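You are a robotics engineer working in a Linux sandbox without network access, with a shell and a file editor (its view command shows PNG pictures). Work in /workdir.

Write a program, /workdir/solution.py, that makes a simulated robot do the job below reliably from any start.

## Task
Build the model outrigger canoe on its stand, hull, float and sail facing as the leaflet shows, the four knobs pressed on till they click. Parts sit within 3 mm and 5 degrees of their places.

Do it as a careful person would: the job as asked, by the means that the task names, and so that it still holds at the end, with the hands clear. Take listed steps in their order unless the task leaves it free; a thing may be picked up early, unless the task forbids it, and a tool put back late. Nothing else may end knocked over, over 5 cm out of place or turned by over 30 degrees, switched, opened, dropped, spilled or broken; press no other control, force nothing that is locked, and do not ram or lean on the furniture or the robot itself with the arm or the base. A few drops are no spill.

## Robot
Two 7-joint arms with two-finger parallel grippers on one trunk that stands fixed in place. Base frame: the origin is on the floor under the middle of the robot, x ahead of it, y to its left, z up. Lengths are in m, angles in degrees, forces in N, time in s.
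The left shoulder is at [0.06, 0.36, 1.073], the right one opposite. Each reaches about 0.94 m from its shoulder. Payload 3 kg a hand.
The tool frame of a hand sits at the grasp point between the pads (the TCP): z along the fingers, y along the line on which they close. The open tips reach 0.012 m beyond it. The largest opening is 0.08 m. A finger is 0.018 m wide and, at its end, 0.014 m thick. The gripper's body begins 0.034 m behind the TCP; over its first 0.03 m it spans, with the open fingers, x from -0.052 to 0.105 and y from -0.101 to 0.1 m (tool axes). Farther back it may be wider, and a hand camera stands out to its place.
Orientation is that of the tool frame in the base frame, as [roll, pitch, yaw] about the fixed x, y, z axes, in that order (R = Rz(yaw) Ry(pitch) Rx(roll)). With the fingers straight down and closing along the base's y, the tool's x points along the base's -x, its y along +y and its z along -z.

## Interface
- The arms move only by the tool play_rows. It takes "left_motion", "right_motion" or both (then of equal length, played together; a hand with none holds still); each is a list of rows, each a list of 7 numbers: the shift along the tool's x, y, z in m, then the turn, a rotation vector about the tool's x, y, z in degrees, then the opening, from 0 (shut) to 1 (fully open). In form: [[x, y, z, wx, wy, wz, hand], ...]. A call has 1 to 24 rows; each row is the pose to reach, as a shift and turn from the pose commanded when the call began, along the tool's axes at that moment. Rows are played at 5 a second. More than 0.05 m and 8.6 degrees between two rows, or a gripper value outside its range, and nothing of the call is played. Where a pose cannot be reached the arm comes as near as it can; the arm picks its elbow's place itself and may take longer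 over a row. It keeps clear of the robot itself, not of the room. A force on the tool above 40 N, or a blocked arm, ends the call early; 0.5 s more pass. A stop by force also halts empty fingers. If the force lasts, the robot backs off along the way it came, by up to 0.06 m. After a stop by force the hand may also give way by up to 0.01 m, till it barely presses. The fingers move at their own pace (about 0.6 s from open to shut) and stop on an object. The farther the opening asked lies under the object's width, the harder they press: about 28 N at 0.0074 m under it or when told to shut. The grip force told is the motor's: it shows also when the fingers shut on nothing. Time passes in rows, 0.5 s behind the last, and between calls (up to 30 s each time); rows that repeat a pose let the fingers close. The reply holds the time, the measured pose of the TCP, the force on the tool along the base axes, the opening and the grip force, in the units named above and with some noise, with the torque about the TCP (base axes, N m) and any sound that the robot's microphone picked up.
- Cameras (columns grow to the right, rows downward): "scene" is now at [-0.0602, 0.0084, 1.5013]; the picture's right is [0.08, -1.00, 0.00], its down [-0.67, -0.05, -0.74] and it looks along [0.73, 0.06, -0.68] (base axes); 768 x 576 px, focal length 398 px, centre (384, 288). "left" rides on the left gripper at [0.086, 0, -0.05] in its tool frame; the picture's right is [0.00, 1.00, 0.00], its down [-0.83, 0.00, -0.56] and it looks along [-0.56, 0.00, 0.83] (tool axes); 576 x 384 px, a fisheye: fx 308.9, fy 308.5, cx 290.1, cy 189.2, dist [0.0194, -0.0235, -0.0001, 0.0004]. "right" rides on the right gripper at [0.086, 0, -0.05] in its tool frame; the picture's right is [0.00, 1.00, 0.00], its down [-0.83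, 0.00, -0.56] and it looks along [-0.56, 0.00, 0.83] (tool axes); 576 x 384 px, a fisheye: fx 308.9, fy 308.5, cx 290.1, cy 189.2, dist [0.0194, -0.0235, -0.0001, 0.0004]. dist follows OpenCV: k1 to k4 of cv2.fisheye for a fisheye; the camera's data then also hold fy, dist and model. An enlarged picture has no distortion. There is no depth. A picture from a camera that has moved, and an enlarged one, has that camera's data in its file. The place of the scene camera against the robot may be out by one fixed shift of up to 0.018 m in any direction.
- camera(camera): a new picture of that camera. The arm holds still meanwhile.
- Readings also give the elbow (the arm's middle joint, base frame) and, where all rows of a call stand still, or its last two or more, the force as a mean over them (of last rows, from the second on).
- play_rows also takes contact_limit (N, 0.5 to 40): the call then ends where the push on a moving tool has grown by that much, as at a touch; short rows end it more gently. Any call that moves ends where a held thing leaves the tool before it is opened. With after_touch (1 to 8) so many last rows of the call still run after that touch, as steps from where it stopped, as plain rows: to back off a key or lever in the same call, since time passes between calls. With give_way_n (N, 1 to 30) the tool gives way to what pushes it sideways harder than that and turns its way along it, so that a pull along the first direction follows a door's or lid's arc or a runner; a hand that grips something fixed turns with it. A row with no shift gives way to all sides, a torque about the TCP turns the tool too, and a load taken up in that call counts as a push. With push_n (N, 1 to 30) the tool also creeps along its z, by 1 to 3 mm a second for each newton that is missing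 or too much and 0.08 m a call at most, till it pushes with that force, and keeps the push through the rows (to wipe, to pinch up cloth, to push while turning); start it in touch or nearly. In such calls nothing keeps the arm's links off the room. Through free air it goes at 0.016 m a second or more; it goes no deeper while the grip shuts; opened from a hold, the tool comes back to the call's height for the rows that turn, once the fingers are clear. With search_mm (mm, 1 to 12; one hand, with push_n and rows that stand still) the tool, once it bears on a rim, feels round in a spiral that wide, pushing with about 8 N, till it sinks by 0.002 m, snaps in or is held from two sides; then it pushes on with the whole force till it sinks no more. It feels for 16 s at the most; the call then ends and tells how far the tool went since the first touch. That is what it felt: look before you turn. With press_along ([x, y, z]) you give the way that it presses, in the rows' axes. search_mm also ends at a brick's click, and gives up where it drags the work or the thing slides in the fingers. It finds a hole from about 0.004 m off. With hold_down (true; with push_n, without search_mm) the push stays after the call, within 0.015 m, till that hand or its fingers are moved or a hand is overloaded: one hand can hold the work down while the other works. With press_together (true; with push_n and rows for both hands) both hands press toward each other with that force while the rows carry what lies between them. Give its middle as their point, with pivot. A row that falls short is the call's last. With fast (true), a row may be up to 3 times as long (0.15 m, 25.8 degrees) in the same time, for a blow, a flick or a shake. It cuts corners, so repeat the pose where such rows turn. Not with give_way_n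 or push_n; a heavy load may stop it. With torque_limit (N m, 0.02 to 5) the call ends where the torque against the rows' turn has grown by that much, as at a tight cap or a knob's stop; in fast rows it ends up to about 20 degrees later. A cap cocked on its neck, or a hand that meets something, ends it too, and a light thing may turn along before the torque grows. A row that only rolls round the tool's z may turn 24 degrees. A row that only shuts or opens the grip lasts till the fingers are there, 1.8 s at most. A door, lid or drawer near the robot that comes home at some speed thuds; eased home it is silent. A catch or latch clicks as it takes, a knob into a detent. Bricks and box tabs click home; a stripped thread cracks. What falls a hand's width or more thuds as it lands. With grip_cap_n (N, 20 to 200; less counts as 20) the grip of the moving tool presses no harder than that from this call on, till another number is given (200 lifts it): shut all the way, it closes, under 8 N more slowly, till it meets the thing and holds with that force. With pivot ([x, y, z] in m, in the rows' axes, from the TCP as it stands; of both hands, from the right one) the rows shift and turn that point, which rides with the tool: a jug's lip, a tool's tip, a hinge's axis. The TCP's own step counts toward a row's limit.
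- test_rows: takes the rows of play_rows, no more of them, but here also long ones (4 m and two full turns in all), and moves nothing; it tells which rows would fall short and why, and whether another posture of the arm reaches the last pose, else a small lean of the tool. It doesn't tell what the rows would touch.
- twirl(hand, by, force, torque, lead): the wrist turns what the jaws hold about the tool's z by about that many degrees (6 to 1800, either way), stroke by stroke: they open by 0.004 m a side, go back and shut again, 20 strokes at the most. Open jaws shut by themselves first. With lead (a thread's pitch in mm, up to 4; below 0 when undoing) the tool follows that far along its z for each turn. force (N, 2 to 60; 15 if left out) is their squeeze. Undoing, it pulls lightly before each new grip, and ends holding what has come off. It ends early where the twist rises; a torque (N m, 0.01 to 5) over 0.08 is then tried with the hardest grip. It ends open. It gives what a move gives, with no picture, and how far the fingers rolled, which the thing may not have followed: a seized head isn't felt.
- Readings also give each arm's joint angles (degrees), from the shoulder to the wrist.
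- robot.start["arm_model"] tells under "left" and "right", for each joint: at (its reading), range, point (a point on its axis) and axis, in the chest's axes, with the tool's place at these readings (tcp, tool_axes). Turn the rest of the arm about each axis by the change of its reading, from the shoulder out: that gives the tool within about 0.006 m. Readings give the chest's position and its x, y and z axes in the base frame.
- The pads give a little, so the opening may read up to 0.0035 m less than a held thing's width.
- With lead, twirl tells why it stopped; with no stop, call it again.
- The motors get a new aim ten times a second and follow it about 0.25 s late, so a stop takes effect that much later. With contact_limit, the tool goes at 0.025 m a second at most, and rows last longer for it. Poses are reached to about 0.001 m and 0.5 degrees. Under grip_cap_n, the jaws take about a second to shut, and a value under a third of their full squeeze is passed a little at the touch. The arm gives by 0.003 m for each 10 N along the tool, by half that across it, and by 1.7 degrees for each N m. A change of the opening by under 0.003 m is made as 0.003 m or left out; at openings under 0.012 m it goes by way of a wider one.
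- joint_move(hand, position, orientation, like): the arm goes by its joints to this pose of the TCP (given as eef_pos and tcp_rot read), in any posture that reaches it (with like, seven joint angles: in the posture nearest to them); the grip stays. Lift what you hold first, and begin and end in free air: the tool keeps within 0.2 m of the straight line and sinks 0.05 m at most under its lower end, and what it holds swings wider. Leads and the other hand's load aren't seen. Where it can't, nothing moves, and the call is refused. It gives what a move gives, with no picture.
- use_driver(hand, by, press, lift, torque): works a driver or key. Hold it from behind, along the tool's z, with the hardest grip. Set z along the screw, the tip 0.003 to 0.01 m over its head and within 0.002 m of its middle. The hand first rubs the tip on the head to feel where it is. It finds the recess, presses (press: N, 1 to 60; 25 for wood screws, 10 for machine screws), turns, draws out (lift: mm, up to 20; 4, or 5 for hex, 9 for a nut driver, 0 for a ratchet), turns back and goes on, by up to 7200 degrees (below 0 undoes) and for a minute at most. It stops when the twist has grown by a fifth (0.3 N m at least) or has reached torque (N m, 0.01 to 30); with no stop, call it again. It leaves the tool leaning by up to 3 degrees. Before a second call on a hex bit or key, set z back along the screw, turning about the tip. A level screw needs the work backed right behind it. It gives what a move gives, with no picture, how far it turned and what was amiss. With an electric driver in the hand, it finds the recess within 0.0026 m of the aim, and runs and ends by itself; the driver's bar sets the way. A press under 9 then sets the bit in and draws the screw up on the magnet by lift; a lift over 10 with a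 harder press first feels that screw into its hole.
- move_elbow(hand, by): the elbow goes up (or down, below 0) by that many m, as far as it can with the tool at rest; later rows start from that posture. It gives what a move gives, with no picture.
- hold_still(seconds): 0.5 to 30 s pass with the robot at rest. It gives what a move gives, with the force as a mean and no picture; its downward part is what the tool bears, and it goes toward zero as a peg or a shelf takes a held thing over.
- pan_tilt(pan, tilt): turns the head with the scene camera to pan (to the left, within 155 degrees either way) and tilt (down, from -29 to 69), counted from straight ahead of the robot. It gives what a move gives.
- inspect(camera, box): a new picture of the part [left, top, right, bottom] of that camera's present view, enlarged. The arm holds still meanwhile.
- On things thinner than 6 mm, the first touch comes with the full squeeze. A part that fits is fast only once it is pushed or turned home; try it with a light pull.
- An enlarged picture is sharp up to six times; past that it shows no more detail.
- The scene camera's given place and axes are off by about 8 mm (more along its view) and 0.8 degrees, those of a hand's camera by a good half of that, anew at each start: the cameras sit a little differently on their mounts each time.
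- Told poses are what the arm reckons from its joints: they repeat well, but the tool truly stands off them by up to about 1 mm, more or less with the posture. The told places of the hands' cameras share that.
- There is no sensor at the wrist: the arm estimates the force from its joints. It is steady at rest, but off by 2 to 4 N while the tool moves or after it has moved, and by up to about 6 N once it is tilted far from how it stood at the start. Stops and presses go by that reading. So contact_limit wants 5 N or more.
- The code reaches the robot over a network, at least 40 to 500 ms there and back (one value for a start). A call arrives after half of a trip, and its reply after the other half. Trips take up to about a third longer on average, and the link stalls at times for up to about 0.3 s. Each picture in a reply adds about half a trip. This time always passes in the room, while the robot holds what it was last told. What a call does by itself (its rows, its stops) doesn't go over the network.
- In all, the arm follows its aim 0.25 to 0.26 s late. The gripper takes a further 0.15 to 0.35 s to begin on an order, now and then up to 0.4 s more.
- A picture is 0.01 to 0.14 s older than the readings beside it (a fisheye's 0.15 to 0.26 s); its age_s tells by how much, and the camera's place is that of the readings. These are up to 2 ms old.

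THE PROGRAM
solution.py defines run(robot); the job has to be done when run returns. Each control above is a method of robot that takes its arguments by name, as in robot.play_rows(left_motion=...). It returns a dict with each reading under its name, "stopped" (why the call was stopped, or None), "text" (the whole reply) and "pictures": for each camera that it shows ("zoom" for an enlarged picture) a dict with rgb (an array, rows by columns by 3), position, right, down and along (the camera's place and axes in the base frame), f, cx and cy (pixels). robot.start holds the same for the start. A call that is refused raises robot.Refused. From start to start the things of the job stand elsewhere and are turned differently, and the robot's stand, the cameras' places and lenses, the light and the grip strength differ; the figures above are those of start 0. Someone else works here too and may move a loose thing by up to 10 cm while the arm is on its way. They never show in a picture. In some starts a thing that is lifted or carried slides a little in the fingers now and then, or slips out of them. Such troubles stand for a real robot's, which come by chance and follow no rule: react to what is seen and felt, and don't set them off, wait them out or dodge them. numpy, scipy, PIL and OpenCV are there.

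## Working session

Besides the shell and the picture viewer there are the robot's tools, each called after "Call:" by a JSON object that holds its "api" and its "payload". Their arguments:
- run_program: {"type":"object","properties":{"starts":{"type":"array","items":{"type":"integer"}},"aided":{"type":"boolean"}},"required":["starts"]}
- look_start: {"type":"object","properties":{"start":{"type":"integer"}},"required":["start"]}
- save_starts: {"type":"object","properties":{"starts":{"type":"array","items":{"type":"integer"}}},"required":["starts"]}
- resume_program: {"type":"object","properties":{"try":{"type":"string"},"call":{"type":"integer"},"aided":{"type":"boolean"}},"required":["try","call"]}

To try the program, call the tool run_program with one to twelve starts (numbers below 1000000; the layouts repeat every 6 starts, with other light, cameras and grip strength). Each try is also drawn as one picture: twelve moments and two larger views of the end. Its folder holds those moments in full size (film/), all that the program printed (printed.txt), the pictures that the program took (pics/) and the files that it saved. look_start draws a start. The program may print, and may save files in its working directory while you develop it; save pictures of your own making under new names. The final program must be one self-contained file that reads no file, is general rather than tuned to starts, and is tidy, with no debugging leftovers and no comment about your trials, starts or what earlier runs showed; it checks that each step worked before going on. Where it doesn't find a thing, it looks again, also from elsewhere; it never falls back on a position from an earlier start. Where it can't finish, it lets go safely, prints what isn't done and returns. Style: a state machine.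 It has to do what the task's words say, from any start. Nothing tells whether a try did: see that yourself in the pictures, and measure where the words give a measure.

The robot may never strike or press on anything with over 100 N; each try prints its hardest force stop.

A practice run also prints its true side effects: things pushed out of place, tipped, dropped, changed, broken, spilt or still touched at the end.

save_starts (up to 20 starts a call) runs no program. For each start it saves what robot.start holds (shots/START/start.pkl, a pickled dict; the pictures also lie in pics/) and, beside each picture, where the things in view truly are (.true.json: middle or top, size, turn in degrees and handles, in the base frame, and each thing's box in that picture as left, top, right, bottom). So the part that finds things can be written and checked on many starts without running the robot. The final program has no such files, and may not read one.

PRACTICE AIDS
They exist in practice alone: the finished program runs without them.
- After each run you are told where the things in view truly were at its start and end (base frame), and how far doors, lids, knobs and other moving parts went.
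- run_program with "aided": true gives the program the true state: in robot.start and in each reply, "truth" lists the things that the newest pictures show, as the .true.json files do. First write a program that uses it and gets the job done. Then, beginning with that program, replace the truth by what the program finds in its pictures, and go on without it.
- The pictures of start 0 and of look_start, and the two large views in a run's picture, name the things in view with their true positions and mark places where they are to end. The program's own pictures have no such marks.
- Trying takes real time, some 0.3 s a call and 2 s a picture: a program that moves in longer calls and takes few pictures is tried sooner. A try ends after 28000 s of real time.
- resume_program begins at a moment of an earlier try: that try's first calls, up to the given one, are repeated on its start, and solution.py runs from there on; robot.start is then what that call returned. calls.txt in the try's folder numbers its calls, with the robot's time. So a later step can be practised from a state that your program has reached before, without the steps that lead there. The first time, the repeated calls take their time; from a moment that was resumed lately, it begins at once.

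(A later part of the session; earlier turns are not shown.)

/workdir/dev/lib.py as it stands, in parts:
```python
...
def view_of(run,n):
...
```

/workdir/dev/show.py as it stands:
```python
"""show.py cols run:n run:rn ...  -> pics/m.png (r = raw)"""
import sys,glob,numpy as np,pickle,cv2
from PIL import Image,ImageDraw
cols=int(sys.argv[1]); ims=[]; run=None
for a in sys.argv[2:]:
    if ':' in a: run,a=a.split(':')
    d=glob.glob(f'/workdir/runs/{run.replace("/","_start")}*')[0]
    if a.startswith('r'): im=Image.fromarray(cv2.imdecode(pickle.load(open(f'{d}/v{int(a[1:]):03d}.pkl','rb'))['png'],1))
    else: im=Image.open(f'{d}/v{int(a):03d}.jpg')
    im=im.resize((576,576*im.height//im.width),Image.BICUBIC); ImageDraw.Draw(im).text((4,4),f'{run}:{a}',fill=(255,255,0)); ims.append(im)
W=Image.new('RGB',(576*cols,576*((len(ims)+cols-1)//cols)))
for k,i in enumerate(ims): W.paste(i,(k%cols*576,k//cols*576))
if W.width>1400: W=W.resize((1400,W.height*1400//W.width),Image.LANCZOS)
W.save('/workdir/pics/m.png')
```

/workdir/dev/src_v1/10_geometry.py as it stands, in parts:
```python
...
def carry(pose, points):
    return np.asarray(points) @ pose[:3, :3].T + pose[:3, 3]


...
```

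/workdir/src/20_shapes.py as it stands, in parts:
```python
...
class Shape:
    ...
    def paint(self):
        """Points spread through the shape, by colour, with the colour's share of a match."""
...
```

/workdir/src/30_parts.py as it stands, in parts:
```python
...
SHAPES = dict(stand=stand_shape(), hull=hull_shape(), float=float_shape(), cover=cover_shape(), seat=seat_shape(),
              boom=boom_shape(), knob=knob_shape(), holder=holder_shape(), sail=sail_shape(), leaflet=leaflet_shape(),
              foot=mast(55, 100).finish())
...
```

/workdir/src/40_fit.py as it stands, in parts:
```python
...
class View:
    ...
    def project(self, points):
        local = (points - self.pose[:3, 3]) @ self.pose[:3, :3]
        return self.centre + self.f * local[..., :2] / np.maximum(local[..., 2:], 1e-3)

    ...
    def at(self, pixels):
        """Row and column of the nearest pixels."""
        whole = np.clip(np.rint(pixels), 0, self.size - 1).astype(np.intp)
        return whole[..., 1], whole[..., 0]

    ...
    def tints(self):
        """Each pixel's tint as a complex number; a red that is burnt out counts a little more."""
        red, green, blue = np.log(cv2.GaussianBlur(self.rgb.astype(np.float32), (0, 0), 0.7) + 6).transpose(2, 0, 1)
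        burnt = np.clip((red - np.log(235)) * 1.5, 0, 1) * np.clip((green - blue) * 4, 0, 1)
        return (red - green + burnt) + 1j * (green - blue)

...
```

Call:
{"api": "run_program", "payload": {"starts": [24,25,26,27,28,29]}}

```text
start 24: the program ran to its end; ended at 738 s after 476 calls; force stops 0; side effects: none; picture: runs/035_start24/film.png
truly, at the start (base frame, m): canoe stand middle [0.804, 0.091, 0.751], turned -93.0 degrees; canoe hull middle [0.643, 0.061, 0.772], turned -81.0 degrees; outrigger float middle [0.865, 0.279, 0.772], turned 0.0 degrees; canoe sail middle [0.852, -0.254, 0.859], turned 155.0 degrees; deck cover middle [0.826, 0.349, 0.763], turned 163.0 degrees; canoe seat middle [0.606, 0.308, 0.749], turned -85.0 degrees; cross boom middle [0.788, -0.094, 0.745], turned -10.0 degrees; deck cover middle [0.842, 0.443, 0.763], turned 35.0 degrees; canoe seat middle [0.707, 0.399, 0.749], turned -92.0 degrees; cross boom middle [0.809, -0.151, 0.745], turned 2.0 degrees; boom knob middle [0.655, -0.194, 0.747], turned 160.0 degrees; boom knob middle [0.641, -0.245, 0.747], turned 145.0 degrees; boom knob middle [0.697, -0.166, 0.747], turned 165.0 degrees; boom knob middle [0.706, -0.224, 0.747], turned 162.0 degrees; mast holder middle [0.796, -0.229, 0.756], turned 155.0 degrees
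truly, at the end (base frame, m): canoe stand middle [0.799, 0.064, 0.751], turned -93.0 degrees; canoe hull middle [0.844, 0.062, 0.789], turned -93.0 degrees; outrigger float middle [0.749, 0.068, 0.789], turned -94.0 degrees; canoe sail middle [0.846, 0.1, 0.889], turned -93.0 degrees; deck cover middle [0.834, -0.085, 0.826], turned -95.0 degrees; canoe seat middle [0.838, -0.022, 0.802], turned -93.0 degrees; cross boom middle [0.792, 0.008, 0.808], turned 177.0 degrees; deck cover middle [0.852, 0.209, 0.826], turned 87.0 degrees; canoe seat middle [0.849, 0.146, 0.802], turned -93.0 degrees; cross boom middle [0.8, 0.122, 0.808], turned -3.0 degrees; boom knob middle [0.847, 0.12, 0.821], turned 135.0 degrees; boom knob middle [0.84, 0.004, 0.821], turned 146.0 degrees; boom knob middle [0.753, 0.126, 0.821], turned -147.0 degrees; boom knob middle [0.746, 0.01, 0.821], turned -144.0 degrees
The canoe is built.

start 25: the program ran to its end; ended at 381 s after 192 calls; force stops 0; side effects: none; picture: runs/035_start25/film.png
truly, at the start (base frame, m): canoe stand middle [0.829, 0.074, 0.751], turned -77.0 degrees; canoe hull middle [0.624, 0.056, 0.772], turned -91.0 degrees; outrigger float middle [0.813, 0.268, 0.772], turned -1.0 degrees; canoe sail middle [0.85, -0.277, 0.859], turned 153.0 degrees; deck cover middle [0.874, 0.345, 0.763], turned -153.0 degrees; canoe seat middle [0.78, 0.332, 0.749], turned -109.0 degrees; cross boom middle [0.802, -0.105, 0.745], turned -8.0 degrees; deck cover middle [0.804, 0.46, 0.763], turned 37.0 degrees; canoe seat middle [0.63, 0.388, 0.749], turned -99.0 degrees; cross boom middle [0.805, -0.15, 0.745], turned 2.0 degrees; boom knob middle [0.598, -0.184, 0.747], turned 168.0 degrees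; boom knob middle [0.681, -0.155, 0.747], turned 169.0 degrees; boom knob middle [0.636, -0.168, 0.747], turned 179.0 degrees; boom knob middle [0.667, -0.217, 0.747], turned 169.0 degrees; mast holder middle [0.796, -0.249, 0.756], turned 153.0 degrees
truly, at the end (base frame, m): canoe stand middle [0.624, 0.051, 0.751], turned -90.0 degrees; canoe hull middle [0.669, 0.051, 0.789], turned -90.0 degrees; outrigger float middle [0.607, 0.061, 0.771], turned -82.0 degrees; canoe sail middle [0.85, -0.277, 0.859], turned 153.0 degrees; deck cover middle [0.874, 0.345, 0.763], turned -153.0 degrees; canoe seat middle [0.78, 0.332, 0.749], turned -109.0 degrees; cross boom middle [0.802, -0.105, 0.745], turned -8.0 degrees; deck cover middle [0.804, 0.46, 0.763], turned 37.0 degrees; canoe seat middle [0.63, 0.388, 0.749], turned -99.0 degrees; cross boom middle [0.805, -0.15, 0.745], turned 2.0 degrees; boom knob middle [0.598, -0.184, 0.747], turned 168.0 degrees; boom knob middle [0.679, -0.176, 0.747], turned 174.0 degrees; boom knob middle [0.636, -0.168, 0.747], turned 179.0 degrees; boom knob middle [0.667, -0.217, 0.747], turned 169.0 degrees; mast holder middle [0.796, -0.249, 0.756], turned 153.0 degrees
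Trouble: the knob left the right hand
Trouble: the float left the left hand
Trouble: no float is in sight
Trouble: no float is in sight
Not done: float, bow cover, stern cover, bow seat, stern seat, bow boom, stern boom, bow knob of the hull, stern knob of the hull, bow knob of the float, stern knob of the float, sail

start 26: the program ran to its end; ended at 184 s after 99 calls; force stops 0; side effects: cn float is still touched; picture: runs/035_start26/film.png
truly, at the start (base frame, m): canoe stand middle [0.812, 0.076, 0.751], turned -86.0 degrees; canoe hull middle [0.673, 0.027, 0.772], turned -91.0 degrees; outrigger float middle [0.95, 0.273, 0.772], turned 5.0 degrees; canoe sail middle [0.861, -0.256, 0.859], turned 171.0 degrees; deck cover middle [0.785, 0.361, 0.763], turned 176.0 degrees; canoe seat middle [0.65, 0.298, 0.749], turned -108.0 degrees; cross boom middle [0.805, -0.115, 0.745], turned -2.0 degrees; deck cover middle [0.894, 0.451, 0.763], turned 29.0 degrees; canoe seat middle [0.66, 0.367, 0.749], turned -65.0 degrees; cross boom middle [0.828, -0.168, 0.745], turned 6.0 degrees; boom knob middle [0.622, -0.21, 0.747], turned -152.0 degrees; boom knob middle [0.708, -0.278, 0.747], turned -169.0 degrees; boom knob middle [0.613, -0.061, 0.747], turned -162.0 degrees; boom knob middle [0.672, -0.232, 0.747], turned 158.0 degrees; mast holder middle [0.8, -0.246, 0.756], turned 171.0 degrees
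truly, at the end (base frame, m): canoe stand middle [0.812, 0.076, 0.751], turned -86.0 degrees; canoe hull middle [0.673, 0.027, 0.772], turned -91.0 degrees; outrigger float middle [0.95, 0.272, 0.772], turned 4.0 degrees; canoe sail middle [0.861, -0.256, 0.859], turned 171.0 degrees; deck cover middle [0.785, 0.361, 0.763], turned 176.0 degrees; canoe seat middle [0.65, 0.298, 0.749], turned -108.0 degrees; cross boom middle [0.805, -0.115, 0.745], turned -2.0 degrees; deck cover middle [0.894, 0.451, 0.763], turned 29.0 degrees; canoe seat middle [0.66, 0.367, 0.749], turned -65.0 degrees; cross boom middle [0.828, -0.168, 0.745], turned 6.0 degrees; boom knob middle [0.622, -0.21, 0.747], turned -152.0 degrees; boom knob middle [0.708, -0.278, 0.747], turned -169.0 degrees; boom knob middle [0.613, -0.061, 0.747], turned -162.0 degrees; boom knob middle [0.672, -0.232, 0.747], turned 158.0 degrees; leaflet middle [1.033, 0.013, 0.873], turned -91.0 degrees
Trouble: the fingers shut on 20 mm, not on the float
Trouble: the fingers shut on 20 mm, not on the float
Trouble: the fingers shut on 20 mm, not on the float
Not done: hull, float, bow cover, stern cover, bow seat, stern seat, bow boom, stern boom, bow knob of the hull, stern knob of the hull, bow knob of the float, stern knob of the float, sail

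start 27: the program ran to its end; ended at 395 s after 256 calls; force stops 0; side effects: none; picture: runs/035_start27/film.png
truly, at the start (base frame, m): canoe stand middle [0.808, 0.098, 0.751], turned -98.0 degrees; canoe hull middle [0.662, 0.077, 0.772], turned -91.0 degrees; outrigger float middle [0.843, 0.269, 0.772], turned -2.0 degrees; canoe sail middle [0.89, -0.255, 0.859], turned 152.0 degrees; deck cover middle [0.823, 0.354, 0.763], turned -171.0 degrees; canoe seat middle [0.615, 0.337, 0.749], turned -80.0 degrees; cross boom middle [0.871, -0.083, 0.745], turned 0.0 degrees; deck cover middle [0.722, 0.469, 0.763], turned 18.0 degrees; canoe seat middle [0.825, 0.443, 0.749], turned -130.0 degrees; cross boom middle [0.795, -0.152, 0.745], turned 1.0 degrees; boom knob middle [0.579, -0.171, 0.747], turned -155.0 degrees; boom knob middle [0.742, -0.294, 0.747], turned -170.0 degrees; boom knob middle [0.722, -0.078, 0.747], turned -142.0 degrees; boom knob middle [0.675, -0.149, 0.747], turned 158.0 degrees; mast holder middle [0.836, -0.227, 0.756], turned 152.0 degrees
truly, at the end (base frame, m): canoe stand middle [0.624, 0.074, 0.751], turned -90.0 degrees; canoe hull middle [0.669, 0.074, 0.789], turned -90.0 degrees; outrigger float middle [0.573, 0.074, 0.789], turned -90.0 degrees; canoe sail middle [0.89, -0.255, 0.859], turned 152.0 degrees; deck cover middle [0.669, 0.222, 0.826], turned 90.0 degrees; canoe seat middle [0.615, 0.337, 0.749], turned -80.0 degrees; cross boom middle [0.871, -0.083, 0.745], turned 0.0 degrees; deck cover middle [0.669, -0.074, 0.826], turned -90.0 degrees; canoe seat middle [0.669, -0.011, 0.802], turned 90.0 degrees; cross boom middle [0.795, -0.152, 0.745], turned 1.0 degrees; boom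 knob middle [0.579, -0.171, 0.747], turned -155.0 degrees; boom knob middle [0.742, -0.294, 0.747], turned -170.0 degrees; boom knob middle [0.722, -0.078, 0.747], turned -142.0 degrees; boom knob middle [0.675, -0.149, 0.747], turned 158.0 degrees
Trouble: the seat is not where it was
Trouble: the seat is not where it was
Trouble: the seat is not where it was
Not done: stern seat, bow boom, stern boom, bow knob of the hull, stern knob of the hull, bow knob of the float, stern knob of the float, sail

start 28: the program ran to its end; ended at 801 s after 561 calls; force stops 0; side effects: none; picture: runs/035_start28/film.png
truly, at the start (base frame, m): canoe stand middle [0.8, 0.099, 0.751], turned -91.0 degrees; canoe hull middle [0.635, 0.071, 0.772], turned -97.0 degrees; outrigger float middle [0.833, 0.268, 0.772], turned -4.0 degrees; canoe sail middle [0.87, -0.212, 0.859], turned -153.0 degrees; deck cover middle [0.925, 0.349, 0.763], turned 180.0 degrees; canoe seat middle [0.824, 0.335, 0.749], turned -54.0 degrees; cross boom middle [0.776, -0.069, 0.745], turned 0.0 degrees; deck cover middle [0.827, 0.451, 0.763], turned -20.0 degrees; canoe seat middle [0.706, 0.36, 0.749], turned -120.0 degrees; cross boom middle [0.808, -0.15, 0.745], turned 0.0 degrees; boom knob middle [0.677, -0.199, 0.747], turned -176.0 degrees; boom knob middle [0.67, -0.166, 0.747], turned 175.0 degrees; boom knob middle [0.733, -0.107, 0.747], turned -155.0 degrees; boom knob middle [0.618, -0.224, 0.747], turned -153.0 degrees
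truly, at the end (base frame, m): canoe stand middle [0.794, 0.075, 0.751], turned -92.0 degrees; canoe hull middle [0.839, 0.074, 0.789], turned -92.0 degrees; outrigger float middle [0.744, 0.076, 0.789], turned -92.0 degrees; canoe sail middle [0.84, 0.112, 0.889], turned -92.0 degrees; deck cover middle [0.834, -0.074, 0.826], turned -93.0 degrees; canoe seat middle [0.836, -0.011, 0.802], turned -92.0 degrees; cross boom middle [0.789, 0.018, 0.808], turned -2.0 degrees; deck cover middle [0.842, 0.221, 0.826], turned 89.0 degrees; canoe seat middle [0.841, 0.158, 0.802], turned 88.0 degrees; cross boom middle [0.793, 0.132, 0.808], turned -2.0 degrees; boom knob middle [0.841, 0.132, 0.821], turned -118.0 degrees; boom knob middle [0.746, 0.134, 0.821], turned 143.0 degrees; boom knob middle [0.742, 0.018, 0.821], turned 82.0 degrees; boom knob middle [0.837, 0.016, 0.821], turned -125.0 degrees
The canoe is built.

start 29: the program ran to its end; ended at 808 s after 484 calls; force stops 0; side effects: none; picture: runs/035_start29/film.png
truly, at the start (base frame, m): canoe stand middle [0.806, 0.091, 0.751], turned -96.0 degrees; canoe hull middle [0.654, 0.05, 0.772], turned -95.0 degrees; outrigger float middle [0.806, 0.269, 0.772], turned 2.0 degrees; canoe sail middle [0.859, -0.279, 0.859], turned -175.0 degrees; deck cover middle [0.792, 0.344, 0.763], turned 170.0 degrees; canoe seat middle [0.631, 0.345, 0.749], turned -79.0 degrees; cross boom middle [0.801, -0.088, 0.745], turned 0.0 degrees; deck cover middle [0.804, 0.452, 0.763], turned 34.0 degrees; canoe seat middle [0.668, 0.4, 0.749], turned -81.0 degrees; cross boom middle [0.855, -0.143, 0.745], turned 6.0 degrees; boom knob middle [0.755, -0.181, 0.747], turned -156.0 degrees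; boom knob middle [0.629, -0.207, 0.747], turned 170.0 degrees; boom knob middle [0.807, -0.208, 0.747], turned -161.0 degrees; boom knob middle [0.673, -0.229, 0.747], turned 167.0 degrees; mast holder middle [0.798, -0.285, 0.756], turned -175.0 degrees
truly, at the end (base frame, m): canoe stand middle [0.801, 0.056, 0.751], turned -95.0 degrees; canoe hull middle [0.845, 0.053, 0.789], turned -95.0 degrees; outrigger float middle [0.751, 0.061, 0.789], turned -95.0 degrees; canoe sail middle [0.849, 0.091, 0.889], turned -95.0 degrees; deck cover middle [0.858, 0.2, 0.826], turned 86.0 degrees; canoe seat middle [0.837, -0.031, 0.802], turned -95.0 degrees; cross boom middle [0.792, 0.0, 0.808], turned 175.0 degrees; deck cover middle [0.831, -0.094, 0.826], turned -98.0 degrees; canoe seat middle [0.852, 0.137, 0.802], turned 85.0 degrees; cross boom middle [0.803, 0.114, 0.808], turned -5.0 degrees; boom knob middle [0.851, 0.11, 0.821], turned -120.0 degrees; boom knob middle [0.84, -0.005, 0.821], turned 175.0 degrees; boom knob middle [0.756, 0.119, 0.821], turned -90.0 degrees; boom knob middle [0.745, 0.003, 0.821], turned 142.0 degrees
The canoe is built.
```

View /workdir/runs/035_start29/film.png

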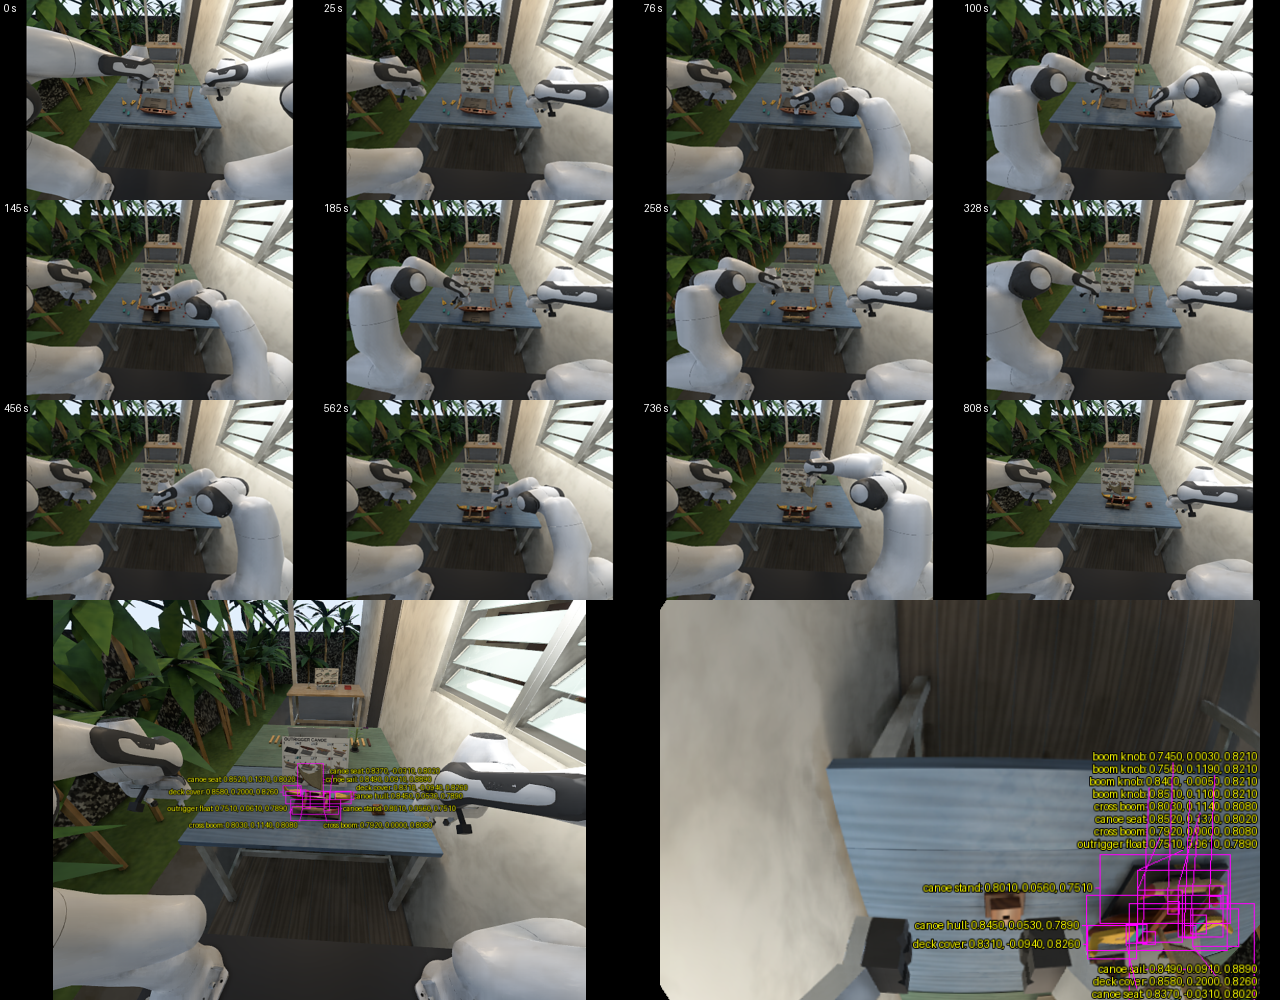

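```bash
cd /workdir; grep -B14 -A3 "left the" runs/035_start25/log.txt | cut -c1-170; grep -B8 "not where" runs/035_start27/log.txt | cut -c1-170 | head -30; grep -B8 "shut on" runs/035_start26/log.txt | cut -c1-170 | head -9
```

```text
c24 51.9 play_rows r 6  [ 644.  -155.6  949.7] yaw 0 F [-0.5 -0.7  1.2] w 28.1 g 0 j3 5 j7 22 ey -0.31 
c25 53.9 play_rows r 5  [ 681.1 -154.3  797.6] yaw 0 F [ 0.5  0.7 -1.5] w 28.1 g 0 j3 2 j7 20 ey -0.28 
c26 view 7 right f=406
   fit knob q 0.93 p 0.93 c 1.00 n 53 d [-2.85  0.39 -0.   -0.   -0.   -1.5 ] at [ 678.6 -154.2  740. ] 148.6 [-0.  0.]
c27 55.7 play_rows r 1  [ 679.2 -154.2  779.5] yaw -1 F [0.2 0.8 1.4] w 28.1 g 0 j3 2 j7 21 ey -0.28 
c28 view 8 right f=359
   fit knob q 0.91 p 0.91 c 0.99 n 52 d [ 0.17 -0.04 -0.   -0.    0.   -0.06] at [ 678.8 -154.2  740. ] 148.5 [0. 0.]
c29 57.5 play_rows r 2  [ 678.6 -153.4  765.4] yaw -2 F [-0.2 -0.6  1.4] w 28.1 g 0 j3 1 j7 22 ey -0.28 
c30 58.7 play_rows r 2  [ 678.6 -154.5  753. ] yaw -1 F [0.  0.6 1.3] w 28.1 g 0 j3 2 j7 21 ey -0.28 
c31 60.5 play_rows r 2  [ 678.5 -154.5  753. ] yaw -1 F [-0.1  0.5  1.3] w 15.2 g 27 j3 2 j7 21 ey -0.28 
c32 61.9 play_rows r 3  [ 678.4 -154.7  773.4] yaw -1 F [ 1.1 -0.3 -0.9] w 15.2 g 27 j3 2 j7 21 ey -0.28 
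c33 view 9 right f=295
   fit knob q 0.94 p 0.94 c 0.94 n 33 d [ 0.04 -0.03 -0.72 -0.01  0.34 -0.01] at [ 678.6 -154.7  759.7] 148.7 [ 0.2 -0.1]
== put_down hull (call 33, 23s cpu)
SAY Trouble: the knob left the right hand
== recover hull (call 33, 24s cpu)
c34 68.3 play_rows r 6  [ 669.  -201.9  911.1] yaw 9 F [-0.3 -0.2  1.4] w 0.0 g 21 j3 4 j7 7 ey -0.31 
== survey hull (call 34, 24s cpu)
--
   fit float q 0.89 p 0.80 c 0.79 n 309 d [ 0.46  0.23 -0.08 -0.   -0.03 -0.19] at [811.9 268.2 739.9] -0.9 [-0.  0.]
c107 215.6 play_rows l 1  [797.3 268.  786.9] yaw -1 F [ 0.8  0.4 -0.1] w 35.9 g 0 j3 10 j7 11 ey 0.35 
c108 view 25 left f=262
   fit float q 0.86 p 0.80 c 0.81 n 331 d [ 0.26 -0.18 -0.07 -0.01 -0.04 -0.03] at [812.2 268.  739.8] -0.9 [-0.1  0. ]
c109 217.8 play_rows l 2  [796.9 268.6 773.4] yaw -1 F [0.  0.7 2.8] w 35.9 g 0 j3 10 j7 11 ey 0.35 
c110 219.2 play_rows l 3  [796.8 267.8 761.3] yaw -1 F [-0.2  1.3  2.2] w 35.9 g 0 j3 9 j7 12 ey 0.34 
c111 220.8 play_rows l 2  [796.8 267.9 761.3] yaw -1 F [-0.5  1.4  2.3] w 22.6 g 26 j3 9 j7 12 ey 0.34 
c112 222.2 play_rows l 3  [797.2 268.3 781.2] yaw -1 F [ 0.4  0.4 -0.4] w 22.6 g 27 j3 10 j7 12 ey 0.34 
c113 view 26 left f=233
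   fit float q 0.85 p 0.83 c 0.90 n 296 d [-0.12 -0.07  0.21 -0.25 -0.52 -0.08] at [812.4 268.1 760. ] -0.8 [-0.3  0.2]
== bring float (call 113, 57s cpu)
c114 228.1 play_rows l 12  [672.5 206.  876.9] yaw -29 F [0.8 0.6 0.3] w 22.6 g 27 j3 17 j7 -6 ey 0.34 
c115 229.6 joint_move l   [672.9 206.1 876.9] yaw -29 F [ 0.5  0.  -1. ] w 22.6 g 27 j3 1 j7 -14 ey 0.31 
c116 232.8 play_rows l 12  [570.9  66.3 839.4] yaw -90 F [0.7 0.6 0.8] w 22.6 g 28 j3 13 j7 -51 ey 0.28 
SAY Trouble: the float left the left hand
== recover float (call 116, 58s cpu)
c117 236.2 play_rows l 6  [571.   67.2 854.1] yaw -90 F [0.6 0.2 0. ] w 0.0 g 21 j3 14 j7 -52 ey 0.28 
== survey float (call 117, 58s cpu)
c184 284.5 play_rows l 6  [640.2 182.8 889.3] yaw -85 F [-0.3 -1.9 -0.6] w 60.2 g 0 j3 7 j7 -65 ey 0.31 
c185 286.2 play_rows l 6  [615.1 337.2 839.7] yaw -80 F [-1.9  0.1 -0.3] w 60.2 g 0 j3 0 j7 -76 ey 0.35 
c186 287.0 play_rows l 1  [617.  335.8 809.8] yaw -80 F [ 0.6 -1.4  0.1] w 60.2 g 0 j3 1 j7 -77 ey 0.35 
c187 view 47 left f=429
   fit seat q 0.78 p 0.76 c 0.52 n 184 d [-0.35 -2.05  0.04  0.   -0.   -0.74] at [615.6 334.6 740. ] 99.5 [-0. -0.]
c188 288.3 play_rows l 1  [615.2 334.8 788.3] yaw -80 F [-0.7  0.6  0. ] w 60.2 g 0 j3 1 j7 -77 ey 0.35 
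c189 view 48 left f=378
   fit seat q 0.83 p 0.80 c -0.00 n 186 d [-1.1   3.24 -0.05  0.    0.    0.2 ] at [614.5 337.8 740. ] 99.7 [ 0. -0.]
SAY Trouble: the seat is not where it was
--
c218 338.1 play_rows l 6  [540.8 433.7 968.3] yaw -44 F [-0.8 -0.3  1.3] w 60.2 g 0 j3 -8 j7 -52 ey 0.37 
c219 340.6 play_rows l 6  [616.1 337.7 869.5] yaw -80 F [ 0.2  0.  -0.2] w 60.2 g 0 j3 -1 j7 -78 ey 0.35 
c220 341.5 play_rows l 2  [615.2 336.  809.5] yaw -80 F [-1.1 -1.4  0.8] w 60.2 g 0 j3 -0 j7 -78 ey 0.35 
c221 view 53 left f=429
   fit seat q 0.77 p 0.76 c 0.55 n 184 d [-0.72 -1.08  0.04  0.   -0.   -0.28] at [615.3 335.4 740. ] -80.6 [-0. -0.]
c222 342.7 play_rows l 1  [615.8 335.2 788.2] yaw -81 F [-0.5  0.3  0.2] w 60.2 g 0 j3 0 j7 -78 ey 0.35 
c223 view 54 left f=376
   fit seat q 0.90 p 0.91 c -0.00 n 184 d [-0.14  1.36  0.    0.   -0.    0.18] at [615.2 336.8 740. ] -80.5 [-0. -0.]
SAY Trouble: the seat is not where it was
--
c251 390.6 play_rows l 6  [540.5 433.4 967.4] yaw -44 F [ 0.2 -0.2  1.1] w 60.2 g 0 j3 -10 j7 -53 ey 0.37 
c252 392.4 play_rows l 6  [617.8 337.1 869.3] yaw -80 F [0.4 0.6 0.4] w 60.2 g 0 j3 -2 j7 -78 ey 0.35 
c253 393.4 play_rows l 2  [615.5 337.  809.2] yaw -81 F [-1.5 -1.4  0.9] w 60.2 g 0 j3 -1 j7 -80 ey 0.35 
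c254 view 59 left f=429
   fit seat q 0.84 p 0.84 c 0.56 n 184 d [-1.06 -0.88  0.02  0.   -0.   -0.24] at [614.9 335.7 740. ] 99.4 [ 0. -0.]
c255 394.5 play_rows l 1  [615.3 335.3 789.1] yaw -80 F [ 0.7 -0.2  0.9] w 60.2 g 0 j3 -2 j7 -79 ey 0.35 
c256 view 60 left f=378
   fit seat q 0.88 p 0.89 c -0.03 n 183 d [ 0.53  0.75  0.01 -0.   -0.    0.18] at [615.4 336.5 740. ] 99.6 [-0. -0.]
SAY Trouble: the seat is not where it was
c32 view 7 left f=240
   fit float q 0.88 p 0.83 c 1.00 n 228 d [-1.17 -1.27 -0.   -0.    0.01 -0.12] at [951.1 272.5 740. ] 5.0 [ 0. -0.]
c33 57.5 play_rows l 1  [863.1 264.2 787.5] yaw -175 F [0.5 1.4 1.4] w 36.0 g 0 j3 4 j7 -165 ey 0.33 
c34 view 8 left f=240
   fit float q 0.79 p 0.74 c 1.00 n 248 d [ 0.18  0.46 -0.02 -0.    0.01  0.09] at [951.3 272.9 740. ] 5.1 [0. 0.]
c35 59.4 play_rows l 2  [862.1 264.7 774.6] yaw -175 F [0.8 0.3 0.8] w 36.0 g 0 j3 4 j7 -165 ey 0.33 
c36 60.5 play_rows l 2  [863.1 265.3 762.2] yaw -175 F [0.3 0.3 1.1] w 36.0 g 0 j3 4 j7 -165 ey 0.33 
c37 62.1 play_rows l 2  [863.  265.4 762.5] yaw -175 F [0.2 0.7 1.6] w 20.4 g 45 j3 4 j7 -165 ey 0.33 
SAY Trouble: the fingers shut on 20 mm, not on the float
```

```bash
cd /workdir; grep -B5 -A2 "left the" runs/029_start12/log.txt | cut -c1-170; sed -n '33,36p;115,119p' runs/035_start25/calls.txt; grep -n "view" runs/035_start25/log.txt | sed -n '26,30p'; python3 dev/show.py 3 035/25:26 r27 r28 035/27:47 48 r48
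```

```text
c89 view 30 left f=233
   fit float q 0.69 c 0.86 n 291 d [-1.44  0.24 -2.9   0.29  0.81  0.06] sd 0.19 at [863.6 280.2 756.6] 0.1 [ 1.1 -0.3]
   fit float q 0.69 c 0.86 n 290 d [-1.41  0.26 -3.    0.31  0.87  0.07] sd 0.19 at [863.6 280.3 756.5] 0.1 [ 1.2 -0.3]
== bring float (call 89, 37s cpu)
c90 152.0 play_rows l 20  [603.2 159.6 892. ] yaw -55 F [-0.5 -0.3 -0.2] w 22.4 g 44 j3 9 j7 -32 ey 0.31 
c91 154.2 play_rows l 10  [573.8  84.4 838.3] yaw -90 F [ 0.  -1.1  0.4] w 0.0 g 34 j3 13 j7 -55 ey 0.29 stopped in row 9 (left hand): the held thing left the tool; the c
SAY Trouble: the float left the left hand
== recover float (call 91, 38s cpu)
c92 156.0 play_rows l 6  [573.6  84.6 888.4] yaw -90 F [ 0.9 -0.3  1.5] w 0.0 g 34 j3 15 j7 -57 ey 0.30 
33 62.2 s inspect
34 66.3 s play_rows
35 68.3 s play_rows
36 71.0 s play_rows
115 228.1 s play_rows
116 229.6 s joint_move
117 232.8 s play_rows
118 234.2 s play_rows
119 236.2 s play_rows
184:c113 view 26 left f=233
198:c122 view 27 left f=285
204:c128 view 28 right f=286
210:c134 view 29 left f=285
217:c141 view 30 right f=285
```

View /workdir/pics/m.png

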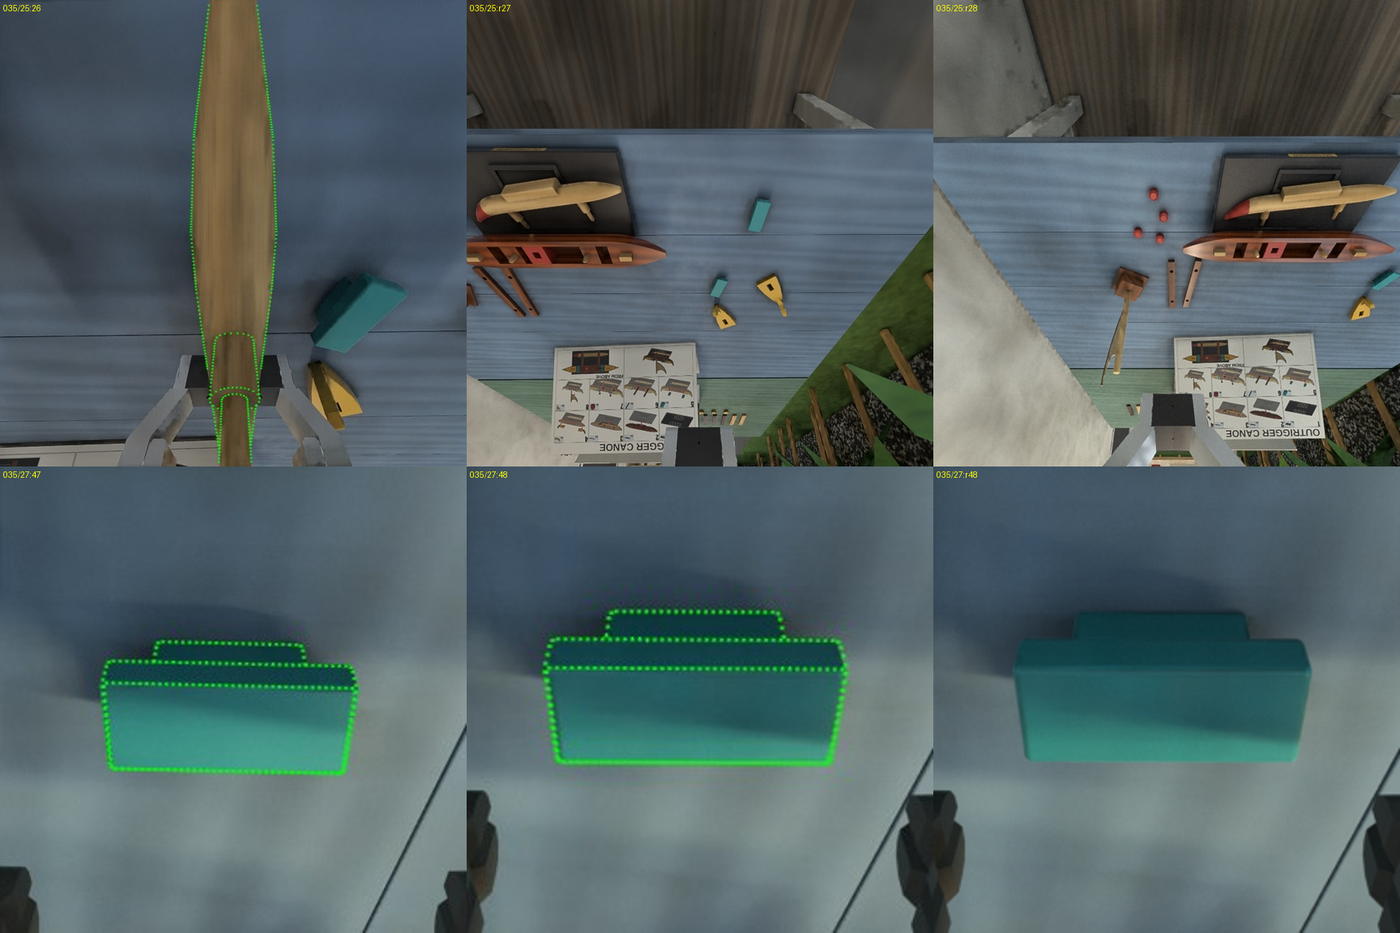

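```bash
cd /workdir; cp -r src dev/src_v2; cat > /tmp/t5.py <<'E'
exec(open('/workdir/dev/data.py').read())
# tints of every well fitted part in run 035, against the masks
import collections
R=collections.defaultdict(list)
for d in sorted(glob.glob('/workdir/runs/035*')):
    for line in open(d+'/log.txt'):
        m=re.match(r'c\d+ view (\d+)',line)
        if m: n=int(m[1])
        m=re.match(r'   fit (\w+) q (\S+) p (\S+) c (\S+) n (\d+)',line)
        if m: R[m[1]].append((float(m[4]),float(m[2]),float(m[3]),d[-2:],n))
for k,L in R.items():
    L.sort(); a=np.array([l[:3] for l in L]); mer=a@[.3,.6,.4]
    print(k,len(L),'colour',np.percentile(a[:,0],[0,5,50]).round(2),'q',np.percentile(a[:,1],[0,5,50]).round(2),'merit',np.percentile(mer,[0,5,50]).round(2),[(l[3],l[4]) for l in L[:2]],'worst',L[mer.argmin()][3:])
v=view_of('035_start27',48); p=v.d['fits'][0][1]; t=(v.tints()-v.balance)[v.at(v.project(carry(p,SHAPES['seat'].paint[0][1])))]
print(np.percentile(t.real,[5,50,95]),np.percentile(t.imag,[5,50,95]))
E
python3 /tmp/t5.py; grep -h "MISS.*enter" runs/035*/log.txt | awk '{print $2,$4,$6}' | sort | uniq -c | tr -s ' ' | tr '\n' ';'
```

```text
hull 161 colour [0.05 0.16 0.5 ] q [0.53 0.78 0.87] merit [0.67 0.85 0.99] [('24', 66), ('24', 39)] worst ('28', 17)
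stand 40 colour [-0.43  0.36  0.86] q [0.42 0.54 0.68] merit [0.6  0.72 0.94] [('27', 14), ('29', 16)] worst ('29', 16)
float 100 colour [0.56 0.79 0.98] q [0.64 0.68 0.8 ] merit [0.86 0.97 1.08] [('27', 25), ('27', 19)] worst ('28', 33)
cover 61 colour [0.74 0.89 0.99] q [0.59 0.75 0.86] merit [0.81 1.03 1.14] [('27', 34), ('27', 31)] worst ('27', 34)
seat 70 colour [-0.03  0.22  0.94] q [0.71 0.72 0.81] merit [0.82 0.89 1.07] [('27', 60), ('27', 48)] worst ('27', 48)
boom 48 colour [0.63 0.71 0.96] q [0.79 0.8  0.87] merit [1.04 1.06 1.14] [('29', 58), ('29', 66)] worst ('29', 69)
knob 140 colour [0.81 0.9  0.98] q [0.72 0.75 0.83] merit [0.98 1.03 1.13] [('29', 96), ('29', 79)] worst ('28', 121)
sail 30 colour [0.23 0.26 0.92] q [0.63 0.7  0.79] merit [0.75 0.79 1.04] [('28', 127), ('28', 128)] worst ('28', 136)
foot 10 colour [0.79 0.79 0.92] q [0.62 0.62 0.66] merit [0.83 0.83 0.92] [('28', 133), ('28', 135)] worst ('28', 135)
[-1.044 -0.712 -0.603] [-0.122 -0.068  0.048]
 6 boom enter 0; 6 boom seat 0; 8 cover enter 0; 8 cover seat 0; 4 float enter 0; 4 float seat 0; 1 hull align 1; 5 hull enter 0; 1 hull enter 1; 4 hull seat 0; 1 hull seat 1; 3 knob align 1; 1 knob align 2; 1 knob align 3; 12 knob enter 0; 3 knob enter 1; 1 knob enter 2; 1 knob enter 3; 9 knob seat 0; 2 knob seat 1; 1 knob seat 3; 3 sail enter 0; 3 sail seat 0; 7 seat enter 0; 7 seat seat 0;
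```

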